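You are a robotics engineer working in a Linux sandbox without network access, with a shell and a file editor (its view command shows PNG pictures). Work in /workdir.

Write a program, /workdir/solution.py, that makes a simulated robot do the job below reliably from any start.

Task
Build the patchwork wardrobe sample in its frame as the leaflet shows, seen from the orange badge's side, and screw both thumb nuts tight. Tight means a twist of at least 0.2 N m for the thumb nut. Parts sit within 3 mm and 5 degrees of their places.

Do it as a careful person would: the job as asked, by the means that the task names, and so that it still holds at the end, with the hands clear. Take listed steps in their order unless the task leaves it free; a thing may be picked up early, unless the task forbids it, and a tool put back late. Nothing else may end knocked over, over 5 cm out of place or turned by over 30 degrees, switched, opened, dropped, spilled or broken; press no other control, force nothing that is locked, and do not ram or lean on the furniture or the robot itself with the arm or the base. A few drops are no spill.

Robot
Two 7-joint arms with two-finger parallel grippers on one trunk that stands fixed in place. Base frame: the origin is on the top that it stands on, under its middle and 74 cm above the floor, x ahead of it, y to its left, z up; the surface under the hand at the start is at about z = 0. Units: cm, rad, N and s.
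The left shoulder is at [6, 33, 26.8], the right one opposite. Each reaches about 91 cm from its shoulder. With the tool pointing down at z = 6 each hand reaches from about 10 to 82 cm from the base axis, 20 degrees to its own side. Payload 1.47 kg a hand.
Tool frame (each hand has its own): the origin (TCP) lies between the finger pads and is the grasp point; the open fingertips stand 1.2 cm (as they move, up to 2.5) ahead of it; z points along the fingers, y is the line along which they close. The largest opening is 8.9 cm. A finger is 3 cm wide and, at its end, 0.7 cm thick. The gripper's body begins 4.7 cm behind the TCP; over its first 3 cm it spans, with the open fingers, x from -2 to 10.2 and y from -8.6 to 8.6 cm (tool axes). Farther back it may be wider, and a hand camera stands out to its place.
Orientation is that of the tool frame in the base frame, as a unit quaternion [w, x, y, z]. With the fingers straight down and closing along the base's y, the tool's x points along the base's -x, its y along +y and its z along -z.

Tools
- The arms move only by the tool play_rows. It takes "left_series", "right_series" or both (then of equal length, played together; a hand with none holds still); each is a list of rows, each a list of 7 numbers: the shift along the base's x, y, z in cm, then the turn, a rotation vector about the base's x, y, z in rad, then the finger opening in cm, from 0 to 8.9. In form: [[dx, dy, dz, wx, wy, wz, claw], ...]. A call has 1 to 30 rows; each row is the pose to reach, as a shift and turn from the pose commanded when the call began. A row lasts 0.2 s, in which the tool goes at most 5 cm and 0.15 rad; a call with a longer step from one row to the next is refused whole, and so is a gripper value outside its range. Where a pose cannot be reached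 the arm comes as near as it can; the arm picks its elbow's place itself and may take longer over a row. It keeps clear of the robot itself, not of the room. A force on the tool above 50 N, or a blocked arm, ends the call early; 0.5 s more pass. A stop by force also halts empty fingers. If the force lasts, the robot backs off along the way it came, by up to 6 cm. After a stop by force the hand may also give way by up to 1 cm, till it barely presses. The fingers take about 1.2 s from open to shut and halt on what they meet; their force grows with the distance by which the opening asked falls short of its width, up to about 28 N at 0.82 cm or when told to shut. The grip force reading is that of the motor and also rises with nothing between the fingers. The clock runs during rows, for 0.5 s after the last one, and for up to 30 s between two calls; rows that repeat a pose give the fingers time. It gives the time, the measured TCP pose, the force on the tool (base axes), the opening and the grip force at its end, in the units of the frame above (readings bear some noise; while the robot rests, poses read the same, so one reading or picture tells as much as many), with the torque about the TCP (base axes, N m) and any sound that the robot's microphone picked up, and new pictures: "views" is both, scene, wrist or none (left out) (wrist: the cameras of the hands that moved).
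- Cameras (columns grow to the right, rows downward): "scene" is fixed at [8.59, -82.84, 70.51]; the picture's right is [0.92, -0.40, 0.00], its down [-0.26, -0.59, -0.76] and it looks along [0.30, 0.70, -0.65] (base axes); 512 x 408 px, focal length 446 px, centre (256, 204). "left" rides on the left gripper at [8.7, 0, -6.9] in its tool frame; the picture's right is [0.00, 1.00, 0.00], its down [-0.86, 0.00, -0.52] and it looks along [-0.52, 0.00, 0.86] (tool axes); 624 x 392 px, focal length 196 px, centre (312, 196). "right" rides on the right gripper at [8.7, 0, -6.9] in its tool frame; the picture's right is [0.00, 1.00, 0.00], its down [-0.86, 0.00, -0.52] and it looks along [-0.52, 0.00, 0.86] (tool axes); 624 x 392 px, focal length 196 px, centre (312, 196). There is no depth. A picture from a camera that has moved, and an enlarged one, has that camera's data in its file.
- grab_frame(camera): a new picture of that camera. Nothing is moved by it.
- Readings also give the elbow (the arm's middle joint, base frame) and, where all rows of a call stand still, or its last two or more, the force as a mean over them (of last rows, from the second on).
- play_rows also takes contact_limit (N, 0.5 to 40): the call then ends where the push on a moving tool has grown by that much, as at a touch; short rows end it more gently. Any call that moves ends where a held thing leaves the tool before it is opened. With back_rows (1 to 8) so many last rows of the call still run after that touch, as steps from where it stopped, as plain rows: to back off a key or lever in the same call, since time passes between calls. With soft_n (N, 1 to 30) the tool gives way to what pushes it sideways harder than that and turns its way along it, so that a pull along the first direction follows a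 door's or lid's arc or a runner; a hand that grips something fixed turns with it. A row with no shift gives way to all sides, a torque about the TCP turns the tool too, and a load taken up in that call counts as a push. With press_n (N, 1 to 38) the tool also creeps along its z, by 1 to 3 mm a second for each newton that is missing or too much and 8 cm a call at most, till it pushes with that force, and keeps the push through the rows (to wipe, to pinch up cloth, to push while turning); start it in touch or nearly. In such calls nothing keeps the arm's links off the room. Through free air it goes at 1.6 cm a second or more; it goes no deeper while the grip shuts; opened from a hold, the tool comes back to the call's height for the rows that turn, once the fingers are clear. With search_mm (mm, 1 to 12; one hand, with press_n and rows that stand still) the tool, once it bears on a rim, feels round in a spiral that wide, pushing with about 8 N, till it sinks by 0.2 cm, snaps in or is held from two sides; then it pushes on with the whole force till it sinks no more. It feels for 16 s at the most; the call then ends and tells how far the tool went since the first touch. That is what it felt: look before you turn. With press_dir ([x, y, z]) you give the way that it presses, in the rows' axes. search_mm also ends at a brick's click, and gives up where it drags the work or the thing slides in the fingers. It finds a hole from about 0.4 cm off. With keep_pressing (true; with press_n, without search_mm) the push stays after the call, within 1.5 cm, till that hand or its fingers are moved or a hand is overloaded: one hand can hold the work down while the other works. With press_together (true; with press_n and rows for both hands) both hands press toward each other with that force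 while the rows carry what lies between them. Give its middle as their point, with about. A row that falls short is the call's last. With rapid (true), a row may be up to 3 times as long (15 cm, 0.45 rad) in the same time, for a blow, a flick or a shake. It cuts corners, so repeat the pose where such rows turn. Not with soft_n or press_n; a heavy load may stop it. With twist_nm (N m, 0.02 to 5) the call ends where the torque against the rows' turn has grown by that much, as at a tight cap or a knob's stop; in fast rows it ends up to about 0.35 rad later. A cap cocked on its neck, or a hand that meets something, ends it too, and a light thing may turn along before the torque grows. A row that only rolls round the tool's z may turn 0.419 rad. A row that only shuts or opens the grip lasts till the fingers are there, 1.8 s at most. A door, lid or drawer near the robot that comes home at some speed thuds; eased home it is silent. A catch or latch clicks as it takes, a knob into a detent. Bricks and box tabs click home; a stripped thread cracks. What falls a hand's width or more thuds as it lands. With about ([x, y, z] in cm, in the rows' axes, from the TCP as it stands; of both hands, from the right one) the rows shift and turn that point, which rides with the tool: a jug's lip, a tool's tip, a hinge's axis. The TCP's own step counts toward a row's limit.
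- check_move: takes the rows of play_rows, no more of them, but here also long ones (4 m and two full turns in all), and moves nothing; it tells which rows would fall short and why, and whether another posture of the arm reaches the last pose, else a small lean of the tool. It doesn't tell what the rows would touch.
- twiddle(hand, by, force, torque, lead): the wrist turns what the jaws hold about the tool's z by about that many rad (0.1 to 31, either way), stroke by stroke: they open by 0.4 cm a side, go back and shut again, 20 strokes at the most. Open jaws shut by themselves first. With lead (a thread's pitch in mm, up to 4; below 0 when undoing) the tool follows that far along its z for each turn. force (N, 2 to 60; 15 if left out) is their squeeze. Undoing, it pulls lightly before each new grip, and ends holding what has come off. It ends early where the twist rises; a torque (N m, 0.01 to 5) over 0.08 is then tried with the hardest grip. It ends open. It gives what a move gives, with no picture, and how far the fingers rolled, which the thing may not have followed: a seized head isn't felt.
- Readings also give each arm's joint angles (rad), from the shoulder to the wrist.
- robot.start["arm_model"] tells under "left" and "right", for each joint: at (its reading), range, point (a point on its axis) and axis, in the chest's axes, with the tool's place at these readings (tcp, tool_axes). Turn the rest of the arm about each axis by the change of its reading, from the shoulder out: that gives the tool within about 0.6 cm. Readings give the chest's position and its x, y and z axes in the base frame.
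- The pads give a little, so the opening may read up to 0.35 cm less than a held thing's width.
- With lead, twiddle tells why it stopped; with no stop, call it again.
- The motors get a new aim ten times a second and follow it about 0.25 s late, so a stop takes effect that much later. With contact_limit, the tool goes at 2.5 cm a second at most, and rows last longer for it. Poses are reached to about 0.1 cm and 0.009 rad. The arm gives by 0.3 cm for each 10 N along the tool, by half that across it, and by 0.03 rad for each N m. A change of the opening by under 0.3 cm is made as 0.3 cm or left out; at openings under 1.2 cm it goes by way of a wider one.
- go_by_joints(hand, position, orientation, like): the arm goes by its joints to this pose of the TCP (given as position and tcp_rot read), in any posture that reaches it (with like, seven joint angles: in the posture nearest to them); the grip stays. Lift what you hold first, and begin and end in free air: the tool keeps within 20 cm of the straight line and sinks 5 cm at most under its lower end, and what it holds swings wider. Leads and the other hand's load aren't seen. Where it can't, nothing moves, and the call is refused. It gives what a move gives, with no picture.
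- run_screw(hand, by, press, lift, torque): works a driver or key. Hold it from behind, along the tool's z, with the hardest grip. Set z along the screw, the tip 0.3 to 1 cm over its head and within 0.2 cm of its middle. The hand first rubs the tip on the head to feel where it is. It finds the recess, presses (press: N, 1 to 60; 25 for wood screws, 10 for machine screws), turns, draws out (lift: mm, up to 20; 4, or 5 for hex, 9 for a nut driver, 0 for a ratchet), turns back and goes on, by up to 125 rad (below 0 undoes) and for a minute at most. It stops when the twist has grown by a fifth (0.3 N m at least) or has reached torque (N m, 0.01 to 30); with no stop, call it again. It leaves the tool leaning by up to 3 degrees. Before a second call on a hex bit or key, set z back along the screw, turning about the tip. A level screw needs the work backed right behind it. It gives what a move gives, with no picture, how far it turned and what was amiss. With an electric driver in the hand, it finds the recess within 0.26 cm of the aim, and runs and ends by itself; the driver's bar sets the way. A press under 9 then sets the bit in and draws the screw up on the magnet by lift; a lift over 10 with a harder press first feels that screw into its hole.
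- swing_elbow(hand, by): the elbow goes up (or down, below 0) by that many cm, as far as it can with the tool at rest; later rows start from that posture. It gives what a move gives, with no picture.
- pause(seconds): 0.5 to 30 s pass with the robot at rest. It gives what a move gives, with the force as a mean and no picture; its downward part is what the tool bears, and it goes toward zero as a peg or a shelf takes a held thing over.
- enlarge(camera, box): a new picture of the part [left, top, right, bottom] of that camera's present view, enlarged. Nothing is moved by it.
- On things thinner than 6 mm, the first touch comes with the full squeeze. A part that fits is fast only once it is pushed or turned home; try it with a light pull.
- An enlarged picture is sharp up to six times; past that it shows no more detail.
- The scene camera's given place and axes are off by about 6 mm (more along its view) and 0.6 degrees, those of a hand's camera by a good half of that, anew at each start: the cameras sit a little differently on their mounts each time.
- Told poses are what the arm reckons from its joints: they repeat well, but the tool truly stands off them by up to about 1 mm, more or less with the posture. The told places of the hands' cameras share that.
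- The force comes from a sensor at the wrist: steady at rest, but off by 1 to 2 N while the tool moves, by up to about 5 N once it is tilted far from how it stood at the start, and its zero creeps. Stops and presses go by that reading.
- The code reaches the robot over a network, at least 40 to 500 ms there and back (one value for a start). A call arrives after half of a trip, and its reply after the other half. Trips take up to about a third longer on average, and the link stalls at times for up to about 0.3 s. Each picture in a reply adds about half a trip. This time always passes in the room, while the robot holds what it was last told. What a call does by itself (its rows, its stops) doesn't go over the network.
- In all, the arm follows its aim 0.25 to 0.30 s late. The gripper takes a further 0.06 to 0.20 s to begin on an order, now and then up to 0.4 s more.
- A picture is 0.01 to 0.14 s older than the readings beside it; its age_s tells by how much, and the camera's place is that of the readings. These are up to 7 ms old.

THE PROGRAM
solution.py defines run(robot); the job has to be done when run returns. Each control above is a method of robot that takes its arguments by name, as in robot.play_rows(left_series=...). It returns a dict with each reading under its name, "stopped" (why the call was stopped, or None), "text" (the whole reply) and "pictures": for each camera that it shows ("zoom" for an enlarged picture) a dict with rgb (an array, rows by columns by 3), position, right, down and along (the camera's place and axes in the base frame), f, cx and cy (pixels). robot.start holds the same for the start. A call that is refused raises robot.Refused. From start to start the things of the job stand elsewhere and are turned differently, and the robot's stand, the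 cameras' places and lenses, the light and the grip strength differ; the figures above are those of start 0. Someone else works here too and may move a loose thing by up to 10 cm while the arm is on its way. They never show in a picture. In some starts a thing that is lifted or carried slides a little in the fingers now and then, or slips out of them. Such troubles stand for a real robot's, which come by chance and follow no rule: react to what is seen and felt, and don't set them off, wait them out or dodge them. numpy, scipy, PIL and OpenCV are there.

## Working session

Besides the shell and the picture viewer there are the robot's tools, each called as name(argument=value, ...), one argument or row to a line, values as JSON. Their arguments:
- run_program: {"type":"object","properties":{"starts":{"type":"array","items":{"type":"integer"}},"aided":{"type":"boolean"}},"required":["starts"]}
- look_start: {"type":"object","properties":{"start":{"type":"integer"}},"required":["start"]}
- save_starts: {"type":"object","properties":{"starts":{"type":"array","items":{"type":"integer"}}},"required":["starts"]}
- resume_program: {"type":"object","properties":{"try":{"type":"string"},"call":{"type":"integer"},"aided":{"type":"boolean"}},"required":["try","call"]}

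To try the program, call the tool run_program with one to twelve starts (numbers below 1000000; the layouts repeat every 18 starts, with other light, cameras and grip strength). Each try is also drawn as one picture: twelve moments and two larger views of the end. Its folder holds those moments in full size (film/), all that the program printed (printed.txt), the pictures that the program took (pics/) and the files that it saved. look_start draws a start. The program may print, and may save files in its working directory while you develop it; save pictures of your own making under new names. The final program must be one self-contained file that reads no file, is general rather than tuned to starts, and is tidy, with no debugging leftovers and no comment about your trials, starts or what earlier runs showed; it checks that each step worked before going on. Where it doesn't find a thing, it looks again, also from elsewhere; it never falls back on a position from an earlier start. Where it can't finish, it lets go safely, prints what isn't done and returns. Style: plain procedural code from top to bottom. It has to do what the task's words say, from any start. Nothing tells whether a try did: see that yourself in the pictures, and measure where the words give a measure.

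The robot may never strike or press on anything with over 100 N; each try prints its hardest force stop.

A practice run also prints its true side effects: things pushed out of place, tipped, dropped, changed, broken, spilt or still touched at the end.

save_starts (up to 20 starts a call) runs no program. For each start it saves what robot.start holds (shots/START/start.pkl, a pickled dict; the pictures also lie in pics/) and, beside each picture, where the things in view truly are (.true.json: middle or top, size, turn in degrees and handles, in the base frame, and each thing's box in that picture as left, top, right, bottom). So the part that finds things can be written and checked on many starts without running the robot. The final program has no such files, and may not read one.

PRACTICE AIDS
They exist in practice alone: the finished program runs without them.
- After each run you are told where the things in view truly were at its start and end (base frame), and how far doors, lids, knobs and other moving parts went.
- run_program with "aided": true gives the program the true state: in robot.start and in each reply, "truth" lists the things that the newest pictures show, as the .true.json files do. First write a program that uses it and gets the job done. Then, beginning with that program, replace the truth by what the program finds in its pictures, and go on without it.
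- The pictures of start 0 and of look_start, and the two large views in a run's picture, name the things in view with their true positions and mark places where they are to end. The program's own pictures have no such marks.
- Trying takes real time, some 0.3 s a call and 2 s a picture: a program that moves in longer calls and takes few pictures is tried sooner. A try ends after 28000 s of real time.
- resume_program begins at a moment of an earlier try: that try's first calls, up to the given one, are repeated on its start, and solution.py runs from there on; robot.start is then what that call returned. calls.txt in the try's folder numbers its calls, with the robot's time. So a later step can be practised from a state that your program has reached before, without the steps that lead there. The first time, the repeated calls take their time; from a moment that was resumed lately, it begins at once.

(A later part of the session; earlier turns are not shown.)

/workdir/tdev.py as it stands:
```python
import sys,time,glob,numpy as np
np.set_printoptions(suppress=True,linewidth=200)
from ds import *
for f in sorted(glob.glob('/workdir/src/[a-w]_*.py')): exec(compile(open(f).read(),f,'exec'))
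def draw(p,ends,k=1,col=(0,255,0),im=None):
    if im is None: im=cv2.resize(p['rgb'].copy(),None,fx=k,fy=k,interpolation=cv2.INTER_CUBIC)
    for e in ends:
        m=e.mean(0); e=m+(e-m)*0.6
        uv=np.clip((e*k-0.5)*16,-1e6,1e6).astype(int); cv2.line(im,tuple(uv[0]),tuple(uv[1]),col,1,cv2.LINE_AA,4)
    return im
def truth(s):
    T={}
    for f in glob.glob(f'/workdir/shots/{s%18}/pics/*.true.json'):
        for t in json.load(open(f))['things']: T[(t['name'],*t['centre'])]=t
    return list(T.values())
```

```bash
cd /workdir; cat src/k_lost.py src/x_dev.py src/y_drill.py
```

```text
# ---------------------------------------------------------------- finding a part that fell or was moved

VOXEL = 0.4
SWARM = 20000


def covered_by(picture, things):
    """Which pixels the boxes of these parts, each given as (kind, pose), cover."""
    mask = np.zeros(picture["rgb"].shape[:2], np.float32)
    for kind, pose in things:
        corners = corners_of(kind, pose, 0.25)
        if view_of(picture, corners)[1].any():
            cv2.fillConvexPoly(mask, cv2.convexHull(np.int32(project(picture, corners))), 1)
    return mask


def likeness(colours, name):
    """From 1 down to 0.1: how well colours, taken against the table's, suit any face of a part of this colour."""
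    def distance(usual, spread):
        off = colours @ np.float32([[1, 0, 0], [-1, 1, 1], [0, -1, 0]]) - usual
        off[..., 2] = np.maximum(2 * (off[..., 2] - 0.3), -off[..., 2] - 0.6).clip(0)
        return np.linalg.norm(off / spread, axis=-1)

    own, from_wood = distance(*COLOURS[name]), distance(*COLOURS["brown"])
    return np.clip(1.6 - 0.4 * own - 0.8 * np.maximum(own - from_wood, 0), 0.1, 1)


def new_in(picture, old, colour, blanked):
    """How surely each pixel shows something of this colour that the old picture, with some parts blanked, does not."""
    corners = np.float32([[100, 100], [500, 100], [500, 300], [100, 300]])
    before = project(old, np.array([on_plane(picture, pixel, 1.0) for pixel in corners]))
    warp = cv2.getPerspectiveTransform(np.float32(before - 0.5), corners - 0.5)
    then = cv2.warpPerspective(old["rgb"], warp, old["rgb"].shape[1::-1], borderMode=cv2.BORDER_REPLICATE)
    then, now = (cv2.GaussianBlur(np.log(rgb.astype(np.float32) + 10), (0, 0), 0.8) - state["table"][picture["hand"]]
                 for rgb in (then, picture["rgb"]))
    then[covered_by(picture, blanked) > 0] = 0
    mix = np.float32([[1, -1, 0], [0, 1, -1], [0, 0.35, 0]]).T
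    change = np.min([np.linalg.norm((now - np.roll(then, (x, y), (0, 1))) @ mix, axis=2)
                     for x in (-1, 0, 1) for y in (-1, 0, 1)], axis=0)
    return np.float32(np.clip(17 * change - 0.6, 0, 1) * ~looks_bare(now) * likeness(now, colour))


def newly_filled(pictures, part, corner, counts):
    """For a block of space, the share of the views in which each cell lies in line with something new."""
    cells = np.float32(corner + VOXEL * np.indices(counts).reshape(3, counts[0], -1).transpose(1, 2, 0))
    total, weights = np.zeros(cells.shape[:2]), np.full(cells.shape[:2], 0.2)
    alike, explained = [], list(state["seated"])
    explained += [(other["kind"], other["pose"]) for other in state["parts"] if other["colour"] == part["colour"]]
    for kind, colour, pose in state["first parts"]:
        if all(np.linalg.norm(pose[0] - other["pose"][0]) > 1 for other in state["parts"]):
            (alike if (kind, colour) == (part["kind"], part["colour"]) else explained).append((kind, pose))
    for picture, old in zip(pictures, state["first pictures"]):
        pixels, weight = view_of(picture, cells)
        if weight.max() > 0.1:
            weight *= 1 - sample(covered_by(picture, explained), pixels)[..., 0]
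            total += weight * sample(new_in(picture, old, part["colour"], alike), pixels)[..., 0]
            weights += weight
    return (total / weights).reshape(counts)


def resting_turns(chance, count):
    """Turns, by chance, in which a box lies about level on any of its faces."""
    return (Rotation.from_rotvec(chance.normal(size=(count, 3)) * [0.22, 0.22, 0])
            * Rotation.from_rotvec(chance.uniform(-np.pi, np.pi, (count, 1)) * UP)
            * FACES[chance.integers(len(FACES), size=count)])


def fittest(middles, scores, count, district):
    """Which are the best so many, with no more than a fifth of them from one district."""
    order = np.argsort(-scores)
    place = (middles[order, :2] // district) @ [1, 1000]
    by_place, rank = np.argsort(place, kind="stable"), np.zeros(len(order))
    rank[by_place] = np.arange(len(order)) - np.searchsorted(place[by_place], place[by_place])
    return order[rank < count / 5][:count]


def climb(kind, rate, middles, turns, steps, district):
    """Improves a swarm of boxes by chance steps, dropping the worst; gives their middles, turns and scores."""
    size, chance, scores = np.array(SIZE[kind]), np.random.default_rng(0), rate(middles, turns)
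    lever = (np.roll(size, 1) + np.roll(size, 2)) / 2
    for step in steps:
        best = fittest(middles, scores, int(400 + 4000 * step ** 2), district)
        middles, turns, scores = middles[best], turns[best], scores[best]
        moved = middles + 0.6 * step * chance.normal(size=middles.shape)
        turned = turns * Rotation.from_rotvec(step * chance.normal(size=middles.shape) / lever)
        tried = rate(moved, turned)
        better = tried > scores
        middles[better], scores = moved[better], np.maximum(tried, scores)
        turns = Rotation.from_quat(np.where(better[:, None], turned.as_quat(), turns.as_quat()))
    return middles, turns, scores


def distinct_poses(kind, middles, turns, scores):
    """The unlike poses in a swarm, each with its score, the best first."""
    found = []
    for i in np.argsort(-scores):
        pose = compose((middles[i], turns[i].as_matrix()), (SIZE[kind][2] / 2 * UP, np.eye(3)))
        if len(found) < 120 and all(unlike(kind, pose, other) > 0.6 for _, other in found):
            found.append((scores[i], pose))
    return found


def likely_poses(kind, filled, corner):
    """The poses in which a part's box best covers the newly filled space, each with a score."""
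    def rate(middles, turns):
        cells = (middles[:, None] + points @ turns.as_matrix().transpose(0, 2, 1) - corner) / VOXEL
        lowest = middles[:, 2] - np.abs(turns.as_matrix()[:, 2]) @ size / 2
        floating = (np.abs(lowest) + np.maximum(lowest - 2, 0)).clip(0, 6)
        return ndimage.map_coordinates(filled, cells.transpose(2, 0, 1), order=1) @ weights - 0.04 * floating

    size, chance = np.array(SIZE[kind]), np.random.default_rng(0)
    inside = lattice(np.linspace(0.2 - s / 2, s / 2 - 0.2, min(int(s / 1.5) + 2, 9)) for s in size)
    outside = np.concatenate([inside[inside[:, i] * s == inside[:, i].max()] + s * 1.2 * np.eye(3)[i]
                              for i in range(3) for s in (-1, 1)])
    points = np.concatenate([inside, outside])
    weights = np.r_[np.full(len(inside), 1 / len(inside)), np.full(len(outside), -0.5 / len(outside))]
    odds = ndimage.gaussian_filter(filled, 1.0).ravel() ** 5 + 1e-12
    cells = np.unravel_index(chance.choice(len(odds), SWARM, p=odds / odds.sum()), filled.shape)
    middles, turns = corner + VOXEL * np.transpose(cells), resting_turns(chance, SWARM)
    return distinct_poses(kind, *climb(kind, rate, middles, turns, np.geomspace(0.8, 0.05, 80), 12.0))


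def edge_maps(picture, colour, blur):
    """Blurred maps of a picture: its edges' doubled direction (two of them), their density, and the colour's likeness."""
    colours = cv2.GaussianBlur(np.log(picture["rgb"].astype(np.float32) + 10), (0, 0), 1.0)
    colours -= state["table"][picture["hand"]]
    doubled = ((cv2.Scharr(colours, -1, 1, 0) + 1j * cv2.Scharr(colours, -1, 0, 1)) ** 2).sum(2)
    doubled *= 0.9 * blur / (cv2.dilate(np.abs(doubled), np.ones((5, 5))) + 1.0)
    maps = np.dstack([doubled.real, doubled.imag, np.abs(doubled), likeness(colours, colour) * ~looks_bare(colours)])
    maps = cv2.GaussianBlur(np.float32(maps), (0, 0), blur)
    maps[..., :3] /= np.maximum(maps[..., 2:3], 1)
    return maps


def outlined_poses(pictures, part, middle):
    """The poses near a place in which a part's box has edges round it, and its colour and no edges within."""
    def rate(middles, turns):
        axes, score = turns.as_matrix(), 0
        spots = middles[:, None] + points @ axes.transpose(0, 2, 1)
        for picture, field in zip(pictures, fields):
            one, other, within = np.split(project(picture, spots), [len(ends), 2 * len(ends)], axis=1)
            shown = (((picture["position"] - middles)[:, None] @ axes) * sides > size / 2).any(2)
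            wanted = -np.exp(2j * np.angle((other - one) @ [1, 1j]))
            edges = ((sample(field, (one + other) / 2)[..., :2] @ [1, -1j]) * wanted).real * in_view(picture, one)
            score += (edges * shown).sum(1) / shown.sum(1)
            score += sample(field, within)[..., 2:].mean(1) @ [-0.5 * (len(inside) > 3), 0.5]
        lowest = middles[:, 2] - np.abs(axes[:, 2]) @ size / 2
        return score / len(pictures) - 0.1 * np.abs(lowest - lowest.clip(0, 1.7))

    kind, size, chance = part["kind"], np.array(SIZE[part["kind"]]), np.random.default_rng(0)
    sides = [side for side in lattice([(-1, 0, 1)] * 3) if np.count_nonzero(side) == 2]
    lines = [strokes([(side + s * (side == 0)) * size / 2 for s in (-1, 1)], size.max() / 4.9) for side in sides]
    ends, sides = np.concatenate(lines), np.repeat(sides, [len(line) for line in lines], axis=0)
    inside = lattice(np.linspace(-0.3 * s, 0.3 * s, 3) if s > 2.5 else [0] for s in size)
    points = np.concatenate([ends[:, 0], ends[:, 1], inside])
    middles, turns = middle + 2.5 * chance.normal(size=(SWARM, 3)), resting_turns(chance, SWARM)
    middles[:, 2] = np.abs(turns.as_matrix()[:, 2]) @ size / 2 + chance.uniform(0, 1.7, SWARM)
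    for blur, first, last in ((0.45, 0.9, 0.35), (0.22, 0.35, 0.15), (0.1, 0.15, 0.04)):
        fields = [edge_maps(view, part["colour"], blur * view["f"] / np.linalg.norm(view["position"] - middle))
                  for view in pictures]
        middles, turns, scores = climb(kind, rate, middles, turns, np.geomspace(first, last, 26), 2.0)
    return [pose for _, pose in distinct_poses(kind, middles, turns, scores)[:3]]


def unlike(kind, pose, other):
    """How far a part's corners in one pose lie from the nearest of those in another."""
    return np.linalg.norm(corners_of(kind, pose)[:, None] - corners_of(kind, other), axis=2).min(1).max()


def fit_pose(pictures, kind, pose, shift, tilt):
    """Fits a part's whole pose, known to about this shift and tilt, to pictures; also gives how well it fits."""
    def moved(figures):
        return middle + figures[:3] + turn(figures[3:]) @ (pose[0] - middle), turn(figures[3:]) @ pose[1]

    middle = corners_of(kind, pose).mean(0)
    views = [dict(view, shape=part_seen_from(kind, (view["position"] - pose[0]) @ pose[1])) for view in pictures]
    figures, share = fit_outline(views, lambda figures, view: posed(view["shape"], moved(figures)), np.zeros(6),
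                                 np.r_[shift * np.ones(3), tilt * np.ones(3)], [(np.max(shift), 0.3), (0.2, 0.2), *FINE])
    return moved(figures), share


def turned_ways(kind, pose):
    """The poses that fill about the same space as this one, but show otherwise."""
    size, found = np.array(SIZE[kind]), {}
    for face in FACES.as_matrix().round():
        if np.abs(np.abs(face @ size) - size).max() < 1.0:
            ends = face[:, 2] * (kind in ("stile", "nut"))
            found[(*np.abs(face @ size), *ends)] = with_axes(kind, pose, pose[1] @ face)
    return list(found.values())


def levelled(kind, pose):
    """The nearest pose, with the same middle, in which one of the part's faces is level."""
    upward = max((*pose[1].T, *-pose[1].T), key=lambda axis: axis[2])
    return with_axes(kind, pose, turn(shortest_turn(upward, UP)) @ pose[1])


def lying_flat(kind, pose):
    """The nearest pose in which a part rests with a face on the table; an upright stile does so in its stand."""
    pose = levelled(kind, pose)
    floor = STAND_FLOOR * (kind == "stile" and pose[1][2, 2] > 0.5)
    return shifted(pose, (floor - corners_of(kind, pose)[:, 2].min()) * UP)


def best_fit(pictures, kind, guesses):
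    """The pose near any of the guesses that suits the pictures best, and how well; lying flat is the likelier."""
    ways = [way for pose in guesses for way in turned_ways(kind, pose)]
    flat = [fit_pose(pictures, kind, lying_flat(kind, way), [0.7, 0.7, 0.03], [0.003, 0.003, 0.15]) for way in ways]
    free = [fit_pose(pictures, kind, way, 0.5, 0.15) for way in ways]
    free += [fit_pose(pictures, kind, levelled(kind, way), 0.6, 0.05) for way in ways]
    free += [fit_pose(pictures, kind, shifted(pose, rise * UP), 0.4, 0.08) for rise in (-0.4, 0, 0.4)
             for pose, _ in sorted(free, key=lambda fit: -fit[1])[:3]]
    return max(flat + [(pose, share - 0.08) for pose, share in free], key=lambda fit: fit[1])


def close_pictures(corners):
    """Enlarged pictures of a place from several sides from which nothing hides it."""
    middle, pictures, boxes = corners.mean(0), [], obstacles()
    for hand in sorted(HANDS, key=lambda hand: abs(polar(hand, middle)[0] - 42)):
        if len(pictures) < 3:
            park(OTHER[hand])
            relax(hand)
            for roll in (-2.1, -0.7, 0.7, 2.1):
                pose = viewpoint(hand, middle, polar(hand, middle)[1] + roll, 41.0)
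                sight = np.linspace(middle, posed(CAMERA, pose), 60)[6:]
                if (in_reach(hand, *pose) and polar(OTHER[hand], pose[0])[0] > 27 and clearance(sight, boxes) > -0.1
                        and can_follow(hand, route(hand, state["aim"][hand], pose, 33.0))):
                    travel(hand, pose)
                    pictures += zoom_pictures(hand, corners)
    return pictures


def noted(part, pose):
    """The part's record for a pose in which it was found."""
    kind, height = part["kind"], SIZE[part["kind"]][2]
    if kind not in ("stile", "nut") and pose[1][2, 2] < 0:
        pose = compose(pose, (-height * UP, turn([np.pi, 0, 0])))
    rest, floor = ("stand", STAND_FLOOR) if kind == "stile" else ("table", 0.0)
    if pose[1][2, 2] < np.cos(0.08) or abs(pose[0][2] - height - floor) > 0.2:
        return dict(part, pose=pose, rest="fallen")
    return dict(part, pose=(pose[0], turn(shortest_turn(pose[1][:, 2], UP)) @ pose[1]), rest=rest)


def doubt_about(part, pose, pictures):
    """What speaks against a place for the part: things that are there, another colour, an earlier miss, no table."""
    kind = part["kind"]
    inner = posed(0.6 * cube(0 * UP, SIZE[kind]) - SIZE[kind][2] / 2 * UP, pose)
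    inner = np.linspace(inner, inner[::-1], 5).reshape(-1, 3)
    others = state["seated"] + [(other["kind"], other["pose"]) for other in state["parts"]]
    if (clearance(inner, [frame_box(4.5, 20.0, 1.6), frame_box(1.2, 19.0, SILL)]) < -0.2 or in_robot(inner.mean(0))
            or any(unlike(kind, pose, other) < 0.8 for name, other in others if name == kind)):
        return 1.0
    within = [(np.abs(posed(inner, inverse(other)) + SIZE[name][2] / 2 * UP) < np.divide(SIZE[name], 2)).all(1).mean()
              for name, other in others]
    colours = [seen_from_above(view, inner[None])[0][0] - state["table"][view["hand"]] for view in pictures]
    alike = np.mean(sorted(likeness(colour, part["colour"]).mean() for colour in colours)[-2:])
    misses = sum(unlike(kind, pose, other) < 2 for name, other in state["missed"] if name == kind)
    sunk = corners_of(kind, pose)[:, 2].min() < 0.3 and on_map(state["bare"], corners_of(kind, pose, 1.5)).max() < 0.3
    print("  like", round(alike, 2), misses, sunk)  # DEV
    return (min(max(within, default=0), 0.3) + 1.2 * max((0.65 if kind == "nut" else 0.9) - alike, 0)
            + 0.1 * min(misses, 2) + 0.15 * sunk)


def places_to_look(part, near, pictures):
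    """Groups of poses to try for a lost part: near where it was lost, where it stood, and then farther off."""
    kind, tried = part["kind"], []
    stood = state["empty stands"] if kind == "stile" else [part["pose"]] if "pose" in part else []
    upright = [found["pose"] for found in find_parts(pictures, [(kind, part["colour"])])]
    upright += [pose for pose in stood if all(unlike(kind, pose, other) > 1 for other in upright)]
    for half in (26.0, 50.0):
        corner = np.r_[near[:2] - half, 0]
        filled = newly_filled(pictures, part, corner, (int(2 * half / VOXEL),) * 2 + (int(24 / VOXEL),))
        guesses, groups = [pose for score, pose in likely_poses(kind, filled, corner) if score > 0.25], []
        for pose in guesses:
            if len(groups) < 4 and all(unlike(kind, pose, other) > 4 for other in tried):
                tried.append(pose)
                groups.append([other for other in guesses if unlike(kind, other, pose) < 3][:6])
        yield from groups[:1] + [[pose] for pose in upright] + groups[1:]
        upright = []


def look_closely(part, guesses):
    """The part's pose near these guesses, and how sure it is."""
    kind, corners = part["kind"], corners_of(part["kind"], guesses[0], 2.0)
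    views = close_pictures(corners)
    if not views:
        return None, 0
    pose, share = best_fit(views, kind, guesses + ([] if kind == "nut" else outlined_poses(views, part, corners.mean(0))))
    print("! SEARCH", kind, corners_of(kind, pose).mean(0).round(1), pose[1][2].round(2), round(share, 2), round(doubt_about(part, pose, views), 2))  # DEV
    return pose, share - doubt_about(part, pose, views)


def search(part, near):
    """Looks over the table for a lost part, and closely at the likely places; tells whether it was found."""
    pictures = look_round(state["first shift"])
    map_table(pictures)
    pose, sureness = None, 0.45
    for number, guesses in enumerate(places_to_look(part, near, pictures)):
        pose, sureness = max((pose, sureness), look_closely(part, guesses), key=lambda found: found[1])
        if sureness > (0.7 if part["kind"] in BARS and number < 2 else 0.6):
            break
    if pose:
        state["parts"].append(noted(part, pose))
        state["empty stands"] = [stand for stand in state["empty stands"] if np.linalg.norm(stand[0] - pose[0]) > 2]
    return bool(pose)


# ---- DEV harness
import pickle, copy, traceback
np.set_printoptions(suppress=True, linewidth=200)
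LOG, SHOTS, TEXT, BRIEF, HOOK = [], [], [], [], []


class Counting:
    def __init__(self, r):
        self.r, self.n, self.start, self.Refused = r, 0, r.start, r.Refused

    def __getattr__(self, name):
        def call(**k):
            self.n += 1
            reply = getattr(self.r, name)(**k)
            why = reply.get("stopped") or ""
            if "limit at" in why or "blocked" in why:
                h = k.get("hand") or ("left" if "left_series" in k else "right")
                print("!HIT", [f.name for f in traceback.extract_stack()[-6:-1]][::-1], h, reply[h + "_position"], why[20:80], reply[h + "_elbow"])
            for key, p in (reply.get("pictures") or {}).items():
                p["file"] = f"{self.n:03d}_{key}"
            return reply
        return call


def _slim(x):
    if isinstance(x, dict):
        return {k: _slim(v) for k, v in x.items() if k not in ("rgb", "pictures", "choices", "then")}
    if isinstance(x, (list, tuple)):
        return type(x)(_slim(v) for v in x)
    return x


def _state(full=False):
    return _slim({k: v for k, v in state.items() if full or k not in ("free spots", "bare", "room", "first pictures")})


_print, _run, _zoom, _get_ready = print, run, zoom_pictures, get_ready


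def print(*a, end="\n"):
    line = " ".join(str(x) for x in a)
    TEXT.append(f"[{robot.n}] " + line + end)
    if line != "Mishap: injected" and line.startswith(("Mishap", "left", "Trace", "Not done", "Done", "The ", "!")) or line.startswith("SURVEY missing [("):
        BRIEF.append(f"[{robot.n}] " + line[:1100 if line.startswith("Trace") else 170 if line.startswith("!HIT") else 100])


def zoom_pictures(*a, **k):
    pictures = _zoom(*a, **k)
    SHOTS.append((_slim(pictures), {"reply": _slim(state["reply"])}))
    return pictures


def _logged(f, tag=None, full=False):
    def g(*a):
        entry = dict(tag=tag or f.__name__, args=_slim(a), call=robot.n, state=_state(full))
        if f.__name__ in ("find_parts", "newly_filled", "best_fit"):
            entry["pictures"] = entry["args"][0]
        n = len(SHOTS)
        try:
            return f(*a)
        finally:
            if not full:
                entry["shots"] = SHOTS[n:]
            LOG.append(entry)
    g.__name__ = f.__name__
    return g


measure_part, measure_held, measure_frame, is_seated, hand_over, best_fit = map(_logged, (measure_part, measure_held, measure_frame, is_seated, hand_over, best_fit))
find_parts, newly_filled = _logged(find_parts, None, True), _logged(newly_filled, None, True)
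do_one, find_lost, set_aside = (_logged(f, "step", True) for f in (do_one, find_lost, set_aside))


def get_ready():
    if robot.start["time"] < 1:
        return _get_ready()
    saved = pickle.load(open("/workdir/resume.pkl", "rb"))
    state.update({"tries": 0, "missed": []}, **saved["state"])
    robot.n = saved["call"]
    for hook in HOOK:
        hook()


def run(r):
    try:
        _run(Counting(r))
    except SystemExit:
        pass
    except Exception:
        print("Trace", traceback.format_exc()[-1000:])
    open("dev.txt", "w").write("".join(TEXT))
    _print("\n".join(BRIEF if len(BRIEF) < 32 else BRIEF[:24] + ["..."] + BRIEF[-6:]))
    LOG.sort(key=lambda e: e["call"])
    pickle.dump(LOG, open("log.pkl", "wb"))
# ---- DEV drill: injected drops
RNG, _as_rows, _play, _set_in, _pick_up, FIRED, ARMED, COUNT = None, as_rows, play, set_in, pick_up, [], [], Counter()
MODE = "MODE_X"
LEAFLET, TIMES = {"stile": (LEAFLET[:1], 2), "rail": ([LEAFLET[6]], 4), "nut": ([LEAFLET[7][:1], LEAFLET[7][1:]], 4),
                  "bars": (LEAFLET[:5], 1), "big": ([LEAFLET[0], LEAFLET[6], LEAFLET[7]], 1)}[MODE][0] + [], \
                 {"stile": 2, "rail": 4, "nut": 4, "bars": 1, "big": 1}[MODE]
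ALL = [s for steps in [[("stile", "metal", 1), ("stile", "metal", -1)],
           [("tall", "dark", 1), ("medium", "red", 0), ("medium", "white", -1)], STRIPS,
           [("medium", "brown", 1), ("tall", "white", 0), ("low", "brown", -1)], STRIPS,
           [("low", "white", 1), ("low", "dark", 0), ("tall", "red", -1)],
           [("rail", "metal", 0)], [("nut", "black", 1), ("nut", "black", -1)]] for s in steps]


def steps_left():
    left = list(ALL)
    for step in state["done"]:
        left.remove(step)
    return left


def _due(plan):
    return COUNT[len(state["done"])] < TIMES and not (MODE == "bars" and plan["step"][0] == "stile")


def as_rows(hand, poses):
    rows = _as_rows(hand, poses)
    if ARMED and "play" in [f.name for f in traceback.extract_stack()] and state["held"] and len(rows) > 4:
        ARMED.clear(); COUNT[len(state["done"])] += 1; state["tries"] = 0; state["failed"] = []; state["trying"] = None
        k = int(RNG.integers(1, len(rows) - 2)); rows = rows[:k + 3]
        for row in rows[k:]: row[6] = state["held"]["width"] + 1.5
        FIRED.append(f"!INJECT {state['held']['part']['kind']} {poses[k][0].round()}")
    return rows


def play(hand, poses, **options):
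    for first in range(0, len(poses), 30):
        stopped = _play(hand, poses[first:first + 30], **options)
        if FIRED: print(FIRED.pop()); raise Trouble("injected")
        if stopped: return stopped


def pick_up(plan):
    global RNG
    RNG = RNG or np.random.default_rng(int(robot.start["pictures"]["scene"]["rgb"].sum()))
    ARMED[:] = [1] * (plan["then"].__name__ == "set_in" and _due(plan) and RNG.random() < 0.3)
    _pick_up(plan)


def set_in(plan):
    if _due(plan):
        ARMED[:] = [1]
        carry(before_seat(plan, plan["seat"])[0])
    elif MODE in ("rail", "nut"):
        print("left: drill done"); raise SystemExit
    _set_in(plan)
```

```bash
cd /workdir; cat src/b_motion.py src/c_camera.py
```

```text
# ---------------------------------------------------------------- poses and moves

def wrap(angle):
    return (angle + np.pi) % (2 * np.pi) - np.pi


def heading(angle):
    return np.array([np.cos(angle), np.sin(angle), 0.0])


def turn(vector):
    return Rotation.from_rotvec(vector).as_matrix()


def turn_vector(matrix):
    return Rotation.from_matrix(matrix).as_rotvec()


def compose(outer, inner):
    return outer[0] + outer[1] @ inner[0], outer[1] @ inner[1]


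def inverse(pose):
    return -pose[0] @ pose[1], pose[1].T


def posed(points, pose):
    return points @ pose[1].T + pose[0]


def backed(pose, distance):
    """The tool's pose drawn back along the fingers."""
    return pose[0] - distance * pose[1][:, 2], pose[1]


def shifted(pose, shift):
    return pose[0] + shift, pose[1]


def pointing_down(bearing):
    """Tool axes with the fingers straight down and the camera towards the bearing."""
    return np.column_stack([heading(bearing), heading(bearing - np.pi / 2), -UP])


def shortest_turn(start, end):
    """The least rotation vector that takes one direction into another."""
    axis = np.cross(start, end)
    size = np.linalg.norm(axis)
    return axis / size * np.arctan2(size, start @ end) if size > 1e-9 else np.zeros(3)


def lean_and_bearing(axes):
    lean = shortest_turn(-UP, axes[:, 2])
    x = turn(-lean) @ axes[:, 0]
    return lean, np.arctan2(x[1], x[0])


def polar(hand, position):
    """Radius and azimuth of a point about the hand's shoulder."""
    d = position[:2] - SHOULDER[hand][:2]
    return np.hypot(*d), np.arctan2(d[1], d[0])


def around(hand, radius, azimuth, height):
    return SHOULDER[hand] * [1, 1, 0] + radius * heading(azimuth) + height * UP


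def measured(hand):
    w, x, y, z = state["reply"][hand + "_tcp_rot"]
    return np.array(state["reply"][hand + "_position"]), Rotation.from_quat([x, y, z, w]).as_matrix()


def finger_gap(hand):
    return state["reply"][hand + "_finger_gap"]


def holding(hand):
    return bool(state["held"]) and state["held"]["hand"] == hand


def as_rows(hand, poses):
    """Rows for the poses, with turns that run on smoothly past half a turn."""
    (origin, origin_axes), rows, last = state["aim"][hand], [], np.zeros(3)
    for position, axes in poses:
        w = turn_vector(axes @ origin_axes.T)
        whole_turn = 2 * np.pi * w / max(np.linalg.norm(w), 1e-9)
        last = min((w, w - whole_turn), key=lambda option: np.linalg.norm(option - last))
        rows.append([float(v) for v in (*(position - origin), *last, state["claw"][hand])])
    return rows


def play(hand, poses, **options):
    """Plays poses (position, axes) as rows; gives why the arm stopped short, or None."""
    for first in range(0, len(poses), 30):
        chunk = poses[first:first + 30]
        start = state["aim"][hand]
        state["reply"] = robot.play_rows(**{hand + "_series": as_rows(hand, chunk)}, **options)
        position, axes = measured(hand)
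        goal, goal_axes = chunk[-1]
        error, twist = position - goal, turn_vector(axes @ goal_axes.T)
        stopped = state["reply"]["stopped"]
        if not stopped and np.linalg.norm(error) < 0.5 and np.linalg.norm(twist) < 0.04:
            state["aim"][hand] = goal + 0.15 * error, turn(0.15 * twist) @ goal_axes
            continue
        state["aim"][hand] = position, axes
        if stopped and "row's line" in stopped:
            line = straight([start] + chunk, 0.02, 0.002)
            state["aim"][hand] = min(line, key=lambda pose: np.linalg.norm(pose[0] - position))
        return stopped or FELL_SHORT
    return None


def straight(poses, step, turn_step=0.12):
    """Poses along straight lines through the given ones, in steps no longer than asked."""
    out = []
    for (p0, axes0), (p1, axes1) in zip(poses, poses[1:]):
        w = turn_vector(axes1 @ axes0.T)
        n = int(max(np.linalg.norm(p1 - p0) / step, np.linalg.norm(w) / turn_step)) + 1
        out += [(p0 + (p1 - p0) * i / n, turn(w * i / n) @ axes0) for i in range(1, n + 1)]
    return out


def move(hand, position, axes=None, step=2.5, rest=0, **options):
    """Goes straight to a pose and rests there for some rows."""
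    axes = state["aim"][hand][1] if axes is None else axes
    poses = straight([state["aim"][hand], (position, axes)], step)
    return play(hand, poses + poses[-1:] * rest, **options)


def settle(hand, pose, tries=3):
    """Goes to a pose and trims what the readings show to be left over."""
    aim = pose
    for _ in range(tries):
        move(hand, *aim)
        position, axes = measured(hand)
        error, twist = pose[0] - position, turn_vector(pose[1] @ axes.T)
        if np.linalg.norm(error[:2]) < 0.05 and np.abs(twist).max() < 0.0035:
            return
        aim = aim[0] + 0.7 * error, turn(0.7 * twist) @ aim[1]


def set_claw(hand, opening):
    state["claw"][hand] = opening
    return play(hand, [state["aim"][hand]] * 2)


def wrist_roll(hand, position, axes):
    """The camera's bearing from the arm's outward direction; the wrist ends near half a turn."""
    return wrap(lean_and_bearing(axes)[1] - polar(hand, position)[1])


def eased_wrist(hand, share):
    """Upright tool axes that take this share of its winding out of the last joint."""
    winding = SIDE[hand] * state["reply"][hand + "_joint angles"][6]
    return pointing_down(lean_and_bearing(measured(hand)[1])[1] - share * winding)


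def wrist_centre(hand, position, axes):
    outward = heading(polar(hand, position - 24.7 * axes[:, 2])[1])
    across = outward - axes[:, 2] * (outward @ axes[:, 2])
    return position - 24.7 * axes[:, 2] - 7.6 * across / np.linalg.norm(across)


def elbow_when_up(hand, pose):
    wrist = wrist_centre(hand, *pose)
    span = np.linalg.norm(wrist - SHOULDER[hand])
    way = (wrist - SHOULDER[hand]) / span
    along = np.clip((span ** 2 + 29.8 ** 2 - 35.1 ** 2) / (2 * span), -29.8, 29.8)
    above = (UP - way * way[2]) / np.hypot(*way[:2])
    return SHOULDER[hand] + along * way + np.sqrt(29.8 ** 2 - along ** 2) * above


def beyond_table(hand, pose):
    """How far the hand, or what it holds, juts out past the table's far edge toward the wall."""
    points = np.concatenate([cube([2.8, 0, -8], [15.2, 10.4, 8]), cube([0, 0, -25], [9, 9, 0])])
    if holding(hand):
        points = np.concatenate([points, corners_of(state["held"]["part"]["kind"], state["held"]["pose"])])
    return posed(points, pose)[:, 0].max() - state["far edge"]


def in_reach(hand, position, axes):
    arm = wrist_centre(hand, position, axes) - SHOULDER[hand]
    return (15.0 < np.linalg.norm(arm) < 64.0 and np.hypot(*arm[:2]) > 11.0
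            and abs(wrist_roll(hand, position, axes)) < 2.8 and beyond_table(hand, (position, axes)) < 0.5)


def highest(radius):
    """How high the TCP gets at this radius, pointing down."""
    return 2.1 + np.sqrt(max(63.5 ** 2 - (radius - 7.6) ** 2, 0))


def farthest(height):
    return 7.6 + np.sqrt(63.5 ** 2 - (height - 2.1) ** 2)


def swing(hand, corners):
    """Poses through the given ones that swing about the shoulder and keep within the wrist's range."""
    figures = [np.r_[polar(hand, p), p[2], wrist_roll(hand, p, axes), lean_and_bearing(axes)[0]]
               for p, axes in corners]
    poses = corners[:1]
    for start, end in zip(figures, figures[1:]):
        change = end - start
        shift = np.linalg.norm(change[:3] * [1, max(start[0], end[0]), 1])
        twist = abs(change[1] + change[3]) + np.linalg.norm(change[4:])
        if shift > 0.05 or twist > 0.005:
            for t in [*np.linspace(0, 1, int(max(shift / 3.8, twist / 0.13)) + 2)[1:], 1.0]:
                radius, azimuth, height, roll, *lean = start + t * change
                pose = around(hand, radius, azimuth, height), turn(lean) @ pointing_down(azimuth + roll)
                poses.append(shifted(pose, -max(beyond_table(hand, pose) - 0.5, 0) * heading(0)))
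    return straight(poses + corners[-1:], 4.8, 0.145)


def way_up(hand, pose, height):
    """The corners of the way from a pose up to a travelling height."""
    radius, azimuth = polar(hand, pose[0])
    if pose[0][2] >= height and radius <= farthest(height):
        return [pose]
    radius = max(radius, 25.0)
    upright = pointing_down(lean_and_bearing(pose[1])[1])
    return [pose, (around(hand, radius, azimuth, max(min(height, highest(radius)), pose[0][2])), upright),
            (around(hand, min(radius, farthest(height)), azimuth, height), upright)]


def route(hand, start, end, height):
    return swing(hand, way_up(hand, start, height) + way_up(hand, end, height)[::-1])


def can_follow(hand, poses):
    """Whether the arm can follow the poses from where it is without meeting the robot itself."""
    spaced = [poses[i] for i in np.unique(np.linspace(0, len(poses) - 1, 30).round().astype(int))]
    try:
        text = robot.check_move(**{hand + "_series": as_rows(hand, spaced)})["text"]
    except robot.Refused as refusal:
        text = str(refusal)
    if "every row is in reach" not in text: print("CANNOT", hand, poses[-1][0].round(), text[text.find("("):][:70])  # DEV
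    return "every row is in reach" in text


def raise_elbow(hand):
    """Swings the elbow back up where it has sunk sideways toward the work."""
    sunk = elbow_when_up(hand, measured(hand))[2] - state["reply"][hand + "_elbow"][2]
    if sunk > 4.0:
        print("ELBOW", hand, round(sunk), state["reply"][hand + "_joint angles"], end=" ")  # DEV
        state["reply"] = robot.swing_elbow(hand=hand, by=float(sunk - 0.5))
        print(round(elbow_when_up(hand, measured(hand))[2] - state["reply"][hand + "_elbow"][2]), state["reply"][hand + "_joint angles"], state["reply"]["stopped"], np.round(measured(hand)[0] - state["aim"][hand][0], 2))  # DEV


def travel(hand, pose, height=33.0):
    """Goes up to a travelling height, across, and down to a pose; an empty arm that gets stuck up there frees itself."""
    down = way_up(hand, pose, height)[::-1]
    for corners in [way_up(hand, state["aim"][hand], height) + down[:1]] + [down] * (len(down) > 1):
        stopped = play(hand, swing(hand, [state["aim"][hand]] + corners[1:]))
        if stopped: print("SHORT", measured(hand)[0], state["reply"][hand + "_joint angles"], [l for l in state["reply"]["text"].split("\n") if len(l) > 75 and "axes" not in l])  # DEV
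        if stopped == FELL_SHORT and not holding(hand) and state["aim"][hand][0][2] > 32:
            unwind(hand, SIDE[hand] * np.clip(SIDE[hand] * polar(hand, state["aim"][hand][0])[1], 0, 1.6))
        check(not stopped, f"the {hand} hand did not get to {np.round(pose[0])}: {stopped}")
        raise_elbow(hand)


def park(hand):
    """Takes the hand out to its side, clear of the work and of the other arm."""
    pose = around(hand, 42.0, 1.6 * SIDE[hand], 38.0), pointing_down(1.6 * SIDE[hand])
    if np.linalg.norm(state["aim"][hand][0] - pose[0]) > 2.0:
        travel(hand, pose)


def usual_joints(hand, azimuth):
    third = -0.42 * (SIDE[hand] * azimuth + 0.7)
    return [-SIDE[hand] * azimuth - third, -0.2, third, 1.7, 0.0, 1.6, 0.0]


def unwind(hand, azimuth):
    """Takes the arm by its joints into its usual posture, with the hand high over the table."""
    x, y, z, w = Rotation.from_matrix(pointing_down(azimuth)).as_quat().tolist()
    state["reply"] = robot.go_by_joints(hand=hand, position=around(hand, 42.0, azimuth, 42.0).tolist(),
                                        orientation=[w, x, y, z], like=usual_joints(hand, float(azimuth)))
    state["aim"][hand] = measured(hand)
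    print("UNWIND", hand, state["reply"][hand + "_joint angles"], state["reply"]["stopped"])  # DEV


def relax(hand):
    """Brings an empty arm back to its usual posture if its joints have wound away from it."""
    azimuth = polar(hand, state["aim"][hand][0])[1]
    if abs(state["reply"][hand + "_joint angles"][2] - usual_joints(hand, azimuth)[2]) > 0.7:
        travel(hand, (around(hand, 42.0, azimuth, 42.0), pointing_down(azimuth)))
        unwind(hand, azimuth)


# ---------------------------------------------------------------- cameras

def keep_picture(hand, picture):
    picture = dict(picture, hand=hand)
    picture["told"] = np.column_stack([picture["right"], picture["down"], picture["along"]])
    return picture


def zoom_pictures(hand, points, most=6.0):
    """A list with an enlarged picture that just holds the points; empty if they are out of view."""
    position, axes = measured(hand)
    view = dict(hand=hand, position=position + axes @ CAMERA, told=axes @ CAMERA_AXES, **state["lens"][hand])
    pixels = project(view, np.reshape(points, (-1, 3)))
    low, high = np.clip(pixels.min(0), 0, [624, 392]), np.clip(pixels.max(0), 0, [624, 392])
    if (high - low).min() <= 0:
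        return []
    width = int(np.clip(max(*((high - low) * [1, 624 / 392]), 624 / most), 0, 624))
    size = np.array([width, int(width * 392 / 624)])
    corner = np.clip((low + high - size) / 2, 0, [624, 392] - size).astype(int)
    box = [int(v) for v in (*corner, *(corner + size))]
    return [keep_picture(hand, robot.enlarge(camera=hand, box=box)["pictures"]["zoom"])]


def camera_pose(picture, mount=None):
    mount = state["mount"][picture["hand"]] if mount is None else mount
    return picture["position"] + picture["told"] @ mount[:3], picture["told"] @ turn(mount[3:])


def project(picture, points, mount=None):
    centre, axes = camera_pose(picture, mount)
    d = (points - centre) @ axes
    return d[..., :2] / np.maximum(d[..., 2:], 0.01) * picture["f"] + [picture["cx"], picture["cy"]]


def on_plane(picture, pixel, height):
    """Where the ray through a pixel meets a level plane."""
    centre, axes = camera_pose(picture)
    ray = axes @ [pixel[0] - picture["cx"], pixel[1] - picture["cy"], picture["f"]]
    return centre + ray * (height - centre[2]) / ray[2]


def lattice(values):
    """All points with these values of x, y and z."""
    return np.array(list(product(*values)))


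def cube(centre, size):
    """The eight corners of an upright box."""
    return centre + SIGNS * size / 2
```

```bash
cd /workdir; cat t31.py mkresume.py t28.py t27.py; ls runs | tail -20; grep -v -E "CANNOT|ELBOW|like" runs/040_start183/dev.txt | awk -F'[][]' '$2>=1900' | head -60 | cut -c1-170
```

```text
# drag options at a logged step: t31.py RUN CALL
from tdev import *
d=glob.glob(f'/workdir/runs/{sys.argv[1]}*')[0]; L=pickle.load(open(d+'/log.pkl','rb')); S=[e for e in L if e['tag']=='step']
print([e['call'] for e in S][-22:])
e=[e for e in S if e['call']>=int(sys.argv[2])][0]; state.update(e['state']); print(e['call'])
for part in [p for s in next_steps() for p in parts_for(s)]:
    print(part['kind'],part['rest'],corners_of(part['kind'],part['pose']).mean(0).round(2),part['pose'][1].round(2), state['frame'])
    boxes,pulls=obstacles(part),pulls_on(part); print([(round(c,1),p.round(1)) for c,p in pulls])
    for hand,(cost,op,pose) in product(HANDS,presses_on(part)):
        c=cost_to_reach(hand,pose,op,boxes)
        if c<np.inf: print(hand,op,pose[0].round(1),pose[1][:,2].round(2),round(c,1),[round(cost_to_reach(hand,shifted(pose,p),op,boxes),1) for _,p in pulls])
# mkresume.py RUN [CALL]
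from ov import *
d,L=getlog(sys.argv[1]); S=[e for e in L if e['tag']=='step']
if len(sys.argv)<3: print([e['call'] for e in S])
else:
    e=[e for e in S if e['call']==int(sys.argv[2])][0]; st=e['state']
    if 'path' not in st['first pictures'][0]:
        st['first pictures']=[x for x in L if x['tag']=='find_parts'][0]['pictures']
    st['first pictures']=[withrgb(d,p) for p in st['first pictures']]
    pickle.dump(dict(call=e['call'],state=st),open('/workdir/resume.pkl','wb')); print(len(st['done']),'done')
# t28.py RUN call... : pictures taken at or after these calls
from ov import *
d,L=getlog(sys.argv[1]); ps=sorted([q for e in L for s,_ in e.get('shots',[]) for q in s],key=lambda p:int(p['file'].split('_')[0]))
ps+= [p for e in L if e['tag']=='best_fit' for p in e['pictures']]
ims=[]
for c in sys.argv[2:]:
    p=min((p for p in ps if int(p['file'].split('_')[0])>=int(c)),key=lambda p:int(p['file'].split('_')[0])); im=withrgb(d,p)['rgb']; cv2.putText(im,p['file'],(3,18),0,.6,(255,255,0),2); ims.append(im)
mont(ims,min(3,len(ims)),'/tmp/a.png',.7)
# t27.py RUN CALL : overlay of best_fit
from ov import *
d,L=getlog(sys.argv[1]); e=[e for e in L if e['tag']=='best_fit' and e['call']==int(sys.argv[2])][0]
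state.update(e['state']); P=[withrgb(d,p) for p in e['pictures']]; _,kind,G=e['args']
for g in G[:3]:
  for w in turned_ways(kind,g):
    pose,share=fit_pose(P,kind,w,0.5,0.15); print(corners_of(kind,pose).mean(0).round(2),pose[1][:,2].round(2),pose[1][2].round(2),round(share,2))
pose,share=best_fit(P,kind,G); print('best',corners_of(kind,pose).mean(0).round(2),pose[1][:,2].round(2),pose[1][2].round(2),round(share,2))
ims=[draw(p,project(p,posed(part_seen_from(kind,(p['position']-pose[0])@pose[1]),pose))) for p in P]
mont(ims,2,'/tmp/a.png',1)
036_start133
037_start133
038_start144
038_start146
038_start149
038_start151
039_start164
039_start165
039_start167
039_start170
039_start172
039_start173
039_start174
039_start176
039_start177
039_start178
040_start176
040_start181
040_start183
040_start189
[1902] !PLAN ('strip', 'brass', 0) right [24.6  7.5  0.5] 0.6 hand_over 3079.7
[1906] PART fallen strip [-0.05  0.02  0.02] [-0.  0. -0.] 1.0
[1908] PART fallen strip [-0.03 -0.01  0.03] [-0. -0.  0.] 1.0
[1910]   down 0.02 [0.04 0.03] [0.1, 0.9, 0.5] None
[1911]   gap 1.19 1.2
[1918] ! OVER strip [-0.26 -0.03  0.37] [-0.02 -0.05 -0.  ] [0.9  0.62 0.67 0.49 0.4 ]
[1921]   over None [0.8, 0.1, 0.0] [0.6, 1.2, -0.3] 1.01
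[1928] HELD strip [-0.082 -0.019 -0.007  0.    -0.021 -0.002] 1.0 1.0
[1930]   down 0.15 [ 0.02 -0.05] [-0.1, 0.1, 0.4] stopped in row 13 (left hand): the force on the tool changed by as muc
[1934] UNWIND left [0.956, -0.159, 0.209, 1.658, 0.035, 1.635, -0.03] None
[1936] PLAN ('strip', 'brass', 0) left [23.  -4.   1.2] 0.8 set_in 3157.8
[1939] PART strip [ 0.25  0.23 -0.03  0.01] [0.88] table
[1941] PART strip [ 0.02  0.   -0.03  0.  ] [1.] table
[1943]   down -0.01 [-0.02  0.02] [0.3, -0.2, -0.2] None
[1944]   gap 1.01 1.0
[1946] !INJECT strip [30. -5. 32.]
[1946] Mishap: injected
[2020] ! SEARCH strip [10.4 -2.1  0.6] [ 0.  0. -1.] 0.82 0.05
[2022] PLAN ('strip', 'brass', 0) right [10.4 -2.1  1.2] 2.6 set_in 3275.8
[2025] PART strip [-0.03 -0.01 -0.04  0.  ] [0.93] table
[2027] PART strip [ 0.01  0.02 -0.02  0.01] [1.] table
[2029]   down 0.03 [0.01 0.04] [0.8, 1.5, 0.1] None
[2030]   gap 1.01 1.0
[2036] HELD strip [-0.023  0.038  0.047  0.    -0.002 -0.007] 0.94 0.94
[2037] FRAME [0.03 0.03] 1.0
[2040]   level [0.3, 1.1, -0.3] None
[2041]   down -0.03 [0.03 0.05] [0.2, 0.6, 4.0] None
[2043] Mishap: no part for the next step is at hand
[2102] SURVEY missing [] [('nut', 0.32), ('nut', 0.27), ('strip', 0.36)]
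[2104] UNWIND right [-0.632, -0.236, -0.813, 1.646, -0.173, 1.658, 0.152] None
[2106] Mishap: the strip lies out of the fingers' reach
[2164] SURVEY missing [] [('nut', 0.32), ('nut', 0.27), ('strip', 0.36)]
[2166] Mishap: the strip lies out of the fingers' reach
[2223] SURVEY missing [] [('nut', 0.32), ('nut', 0.27), ('strip', 0.36)]
[2225] Mishap: the strip lies out of the fingers' reach
[2284] SURVEY missing [] [('nut', 0.32), ('nut', 0.27), ('strip', 0.36)]
[2286] Mishap: the strip lies out of the fingers' reach
[2343] SURVEY missing [] [('nut', 0.32), ('nut', 0.27), ('strip', 0.36)]
[2345] Mishap: the strip lies out of the fingers' reach
[2402] SURVEY missing [] [('nut', 0.32), ('nut', 0.27), ('strip', 0.36)]
[2404] UNWIND right [-0.649, -0.239, -0.799, 1.653, -0.171, 1.653, 0.154] None
[2406] UNWIND left [-0.358, -0.202, -0.668, 1.651, -0.127, 1.649, 0.117] None
[2408] Mishap: the strip lies out of the fingers' reach
[2465] SURVEY missing [] [('nut', 0.32), ('nut', 0.27), ('strip', 0.36)]
[2467] Mishap: the strip lies out of the fingers' reach
[2524] SURVEY missing [] [('nut', 0.32), ('nut', 0.27), ('strip', 0.36)]
[2526] Mishap: the strip lies out of the fingers' reach
[2585] SURVEY missing [] [('nut', 0.32), ('nut', 0.27), ('strip', 0.36)]
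[2587] Mishap: the strip lies out of the fingers' reach
[2644] SURVEY missing [] [('nut', 0.32), ('nut', 0.27), ('strip', 0.36)]
[2646] Mishap: the strip lies out of the fingers' reach
[2705] SURVEY missing [] [('nut', 0.32), ('nut', 0.27), ('strip', 0.36)]
[2707] Mishap: the strip lies out of the fingers' reach
[2764] SURVEY missing [] [('nut', 0.32), ('nut', 0.27), ('strip', 0.36)]
[2766] Mishap: the strip lies out of the fingers' reach
[2768] Not done: brass strip (right), white low (left), dark low (middle), red tall (right), metal rail (middle), black nut (left), black nut (right)
```

```bash
cd /workdir; grep -E "INJECT|SEARCH|PLAN|Mishap|not found|DRAG|SURVEY" runs/040_start183/dev.txt | awk -F'[][]' '$2<1905' | grep -v "Mishap: injected" | cut -c1-120 | tail -75; python3 t31.py 040_start183 2100 | cut -c1-220
```

```text
[98] SURVEY missing [] [('stile', 0.38), ('nut', 0.32), ('nut', 0.27)]
[102] PLAN ('stile', 'metal', 1) left [41.2 34.7 19.4] 0.7 set_in 141.2
[109] PLAN ('stile', 'metal', 1) right [ 39.2 -53.3  19.4] 0.7 set_in 157.8
[136] PLAN ('stile', 'metal', -1) left [41.4 34.9 19.4] 0.8 set_in 204.6
[162] PLAN ('tall', 'dark', 1) left [43.8 23.2  7.4] 0.9 set_in 242.4
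[171] !INJECT tall [44. 24. 11.]
[246] ! SEARCH tall [43.7 23.2  4. ] [ 0.    0.01 -1.  ] 0.83 0.0
[248] !PLAN ('tall', 'dark', 1) left [43.8 23.2  7.4] 0.9 set_in 356.3
[273] PLAN ('medium', 'red', 0) left [39. 23.  5.] 1.1 set_in 410.1
[283] !INJECT medium [30. -5. 35.]
[355] ! SEARCH medium [  1.8 -21.3   0.5] [ 0. -1. -0.] 0.99 0.0
[357] PLAN ('medium', 'white', -1) right [34.2 23.   5. ] 1.0 set_in 526.5
[400] ! DRAG medium right 0.0 [  1.6 -21.1   3.5] [0. 4. 0.] 2.8
[476] ! SEARCH medium [  1.8 -17.3   0.5] [-0.  1.  0.] 1.0 0.0
[483] !PLAN ('medium', 'red', 0) right [  0.1 -18.7   0.5] 3.0 lay_down 693.5
[571] ! SEARCH medium [53.   8.   0.5] [-0.  1.  0.] 1.0 0.0
[572] !PLAN ('medium', 'red', 0) left [50.8  8.   0.5] 1.0 hand_over 833.7
[604] PLAN ('medium', 'red', 0) left [11.  -1.   4.4] 1.3 set_in 917.8
[615] !INJECT medium [11. -2. 35.]
[689] ! SEARCH medium [14.3 -0.9  0.6] [0. 1. 0.] 0.9 0.0
[692] !PLAN ('medium', 'red', 0) right [16.5 -0.7  0.6] 5.9 hand_over 1052.1
[700] Mishap: the fingers met something on their way to the medium
[760] SURVEY missing [] [('nut', 0.32), ('nut', 0.27), ('medium', 0.64)]
[766] !PLAN ('medium', 'red', 0) right [16.6 -0.7  0.5] 8.6 hand_over 1147.6
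[799] PLAN ('medium', 'red', 0) left [26.   5.   4.4] 0.9 set_in 1223.0
[827] PLAN ('strip', 'brass', 0) right [20.5 11.   1.2] 0.8 set_in 1280.2
[838] !INJECT strip [30. -2. 32.]
[919] ! SEARCH strip [15.  -2.   1.4] [ 0.15 -0.96 -0.24] 0.59 0.0
[931] ! SEARCH strip [22.6 -7.7  0.6] [-0. -0.  1.] 0.87 0.0
[935] PLAN ('strip', 'brass', 0) right [14.2 10.2  1.2] 0.8 set_in 1473.1
[961] PLAN ('strip', 'brass', 1) left [22.6 -7.7  1.2] 0.8 set_in 1529.1
[972] !INJECT strip [23. -9. 32.]
[1056] ! SEARCH strip [14.9 -2.   1.4] [-0.15  0.96 -0.24] 0.59 0.0
[1079] ! SEARCH strip [21.3 -9.   0.7] [-0. -0.  1.] 0.69 0.0
[1091] ! SEARCH strip [21.3 -9.   0.6] [0. 0. 1.] 0.9 0.0
[1093] PLAN ('strip', 'brass', 1) left [21.3 -9.   1.2] 0.9 set_in 1767.0
[1118] PLAN ('strip', 'brass', -1) right [17.  -2.5  1.2] 0.9 set_in 1821.9
[1126] Mishap: the fingers met something on their way to the strip
[1187] SURVEY missing [] [('nut', 0.32), ('nut', 0.27), ('strip', 0.38)]
[1194] PLAN ('strip', 'brass', -1) right [52.5 -3.8  1.2] 1.5 set_in 1918.5
[1204] !INJECT strip [54. -4.  4.]
[1278] ! SEARCH strip [52.5 -3.8  0.6] [ 0.  0. -1.] 0.91 0.0
[1282] PLAN ('strip', 'brass', -1) right [52.5 -3.8  1.2] 1.2 set_in 2050.0
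[1305] PLAN ('low', 'brown', -1) right [24.8 23.   3.4] 0.9 set_in 2092.7
[1314] !INJECT low [25. 24.  6.]
[1398] ! SEARCH low [24.5 22.6  2.2] [ 0.   -0.01 -1.  ] 0.79 0.0
[1403] !PLAN ('low', 'brown', -1) right [24.5 22.6  3.6] 0.9 set_in 2255.1
[1427] PLAN ('tall', 'white', 0) right [ 31.5 -35.    7.4] 1.4 set_in 2304.8
[1437] !INJECT tall [ 35. -23.  37.]
[1509] ! SEARCH tall [27.5 -6.6  1.2] [-0.01 -0.98 -0.19] 0.87 0.0
[1516] PLAN ('medium', 'brown', 1) right [ 22.  -34.3   5. ] 3.4 put_down 2439.8
[1535] PLAN ('medium', 'brown', 1) right [23.   8.   4.4] 0.8 set_in 2476.9
[1560] !PLAN ('tall', 'white', 0) left [30.9 -6.5  1.8] 4.7 hand_over 2531.1
[1592] PLAN ('tall', 'white', 0) right [23.   5.   6.8] 0.8 set_in 2599.3
[1604] !INJECT tall [29. -4. 37.]
[1676] ! SEARCH tall [20.2  5.3  1.1] [0.   0.98 0.18] 0.86 0.0
[1677] !PLAN ('tall', 'white', 0) right [16.9  5.1  1.8] 3.0 hand_over 2719.8
[1710] PLAN ('tall', 'white', 0) left [ 23.  -10.    6.8] 0.9 set_in 2798.4
[1745] PLAN ('strip', 'brass', 1) left [17.2 -2.5  1.2] 5.0 set_in 2840.1
[1755] !INJECT strip [28.  3. 32.]
[1827] ! SEARCH strip [25.   7.1  0.5] [-0.  1.  0.] 0.93 0.0
[1859] PLAN ('strip', 'brass', 1) left [ 11.2 -15.5   1.2] 2.0 put_down 2976.2
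[1878] PLAN ('strip', 'brass', 1) left [23.  -7.   1.2] 0.8 set_in 3031.8
[1902] !PLAN ('strip', 'brass', 0) right [24.6  7.5  0.5] 0.6 hand_over 3079.7
[1757, 1759, 1827, 1876, 1899, 1932, 1948, 1950, 2020, 2043, 2102, 2164, 2223, 2284, 2343, 2402, 2465, 2524, 2585, 2644, 2705, 2764]
2102
strip table [ 5.25 -2.03  0.6 ] [[ 0.5  -0.87  0.  ]
 [ 0.87  0.5   0.  ]
 [ 0.    0.    1.  ]] {'left': (array([40.48189429, -6.00529309,  0.        ]), np.float64(0.0015488284073992171)), 'right': (array([40.61433401, -6.03351574,  0.        ]), np.float64(0.002609471064890093))}
[(np.float64(-3.1), array([ 7.4, -3.1,  0. ])), (np.float64(-3.0), array([ 5.7, -5.7,  0. ])), (np.float64(-2.9), array([8., 0., 0.])), (np.float64(-2.7), array([7.4, 3.1, 0. ]))]
```

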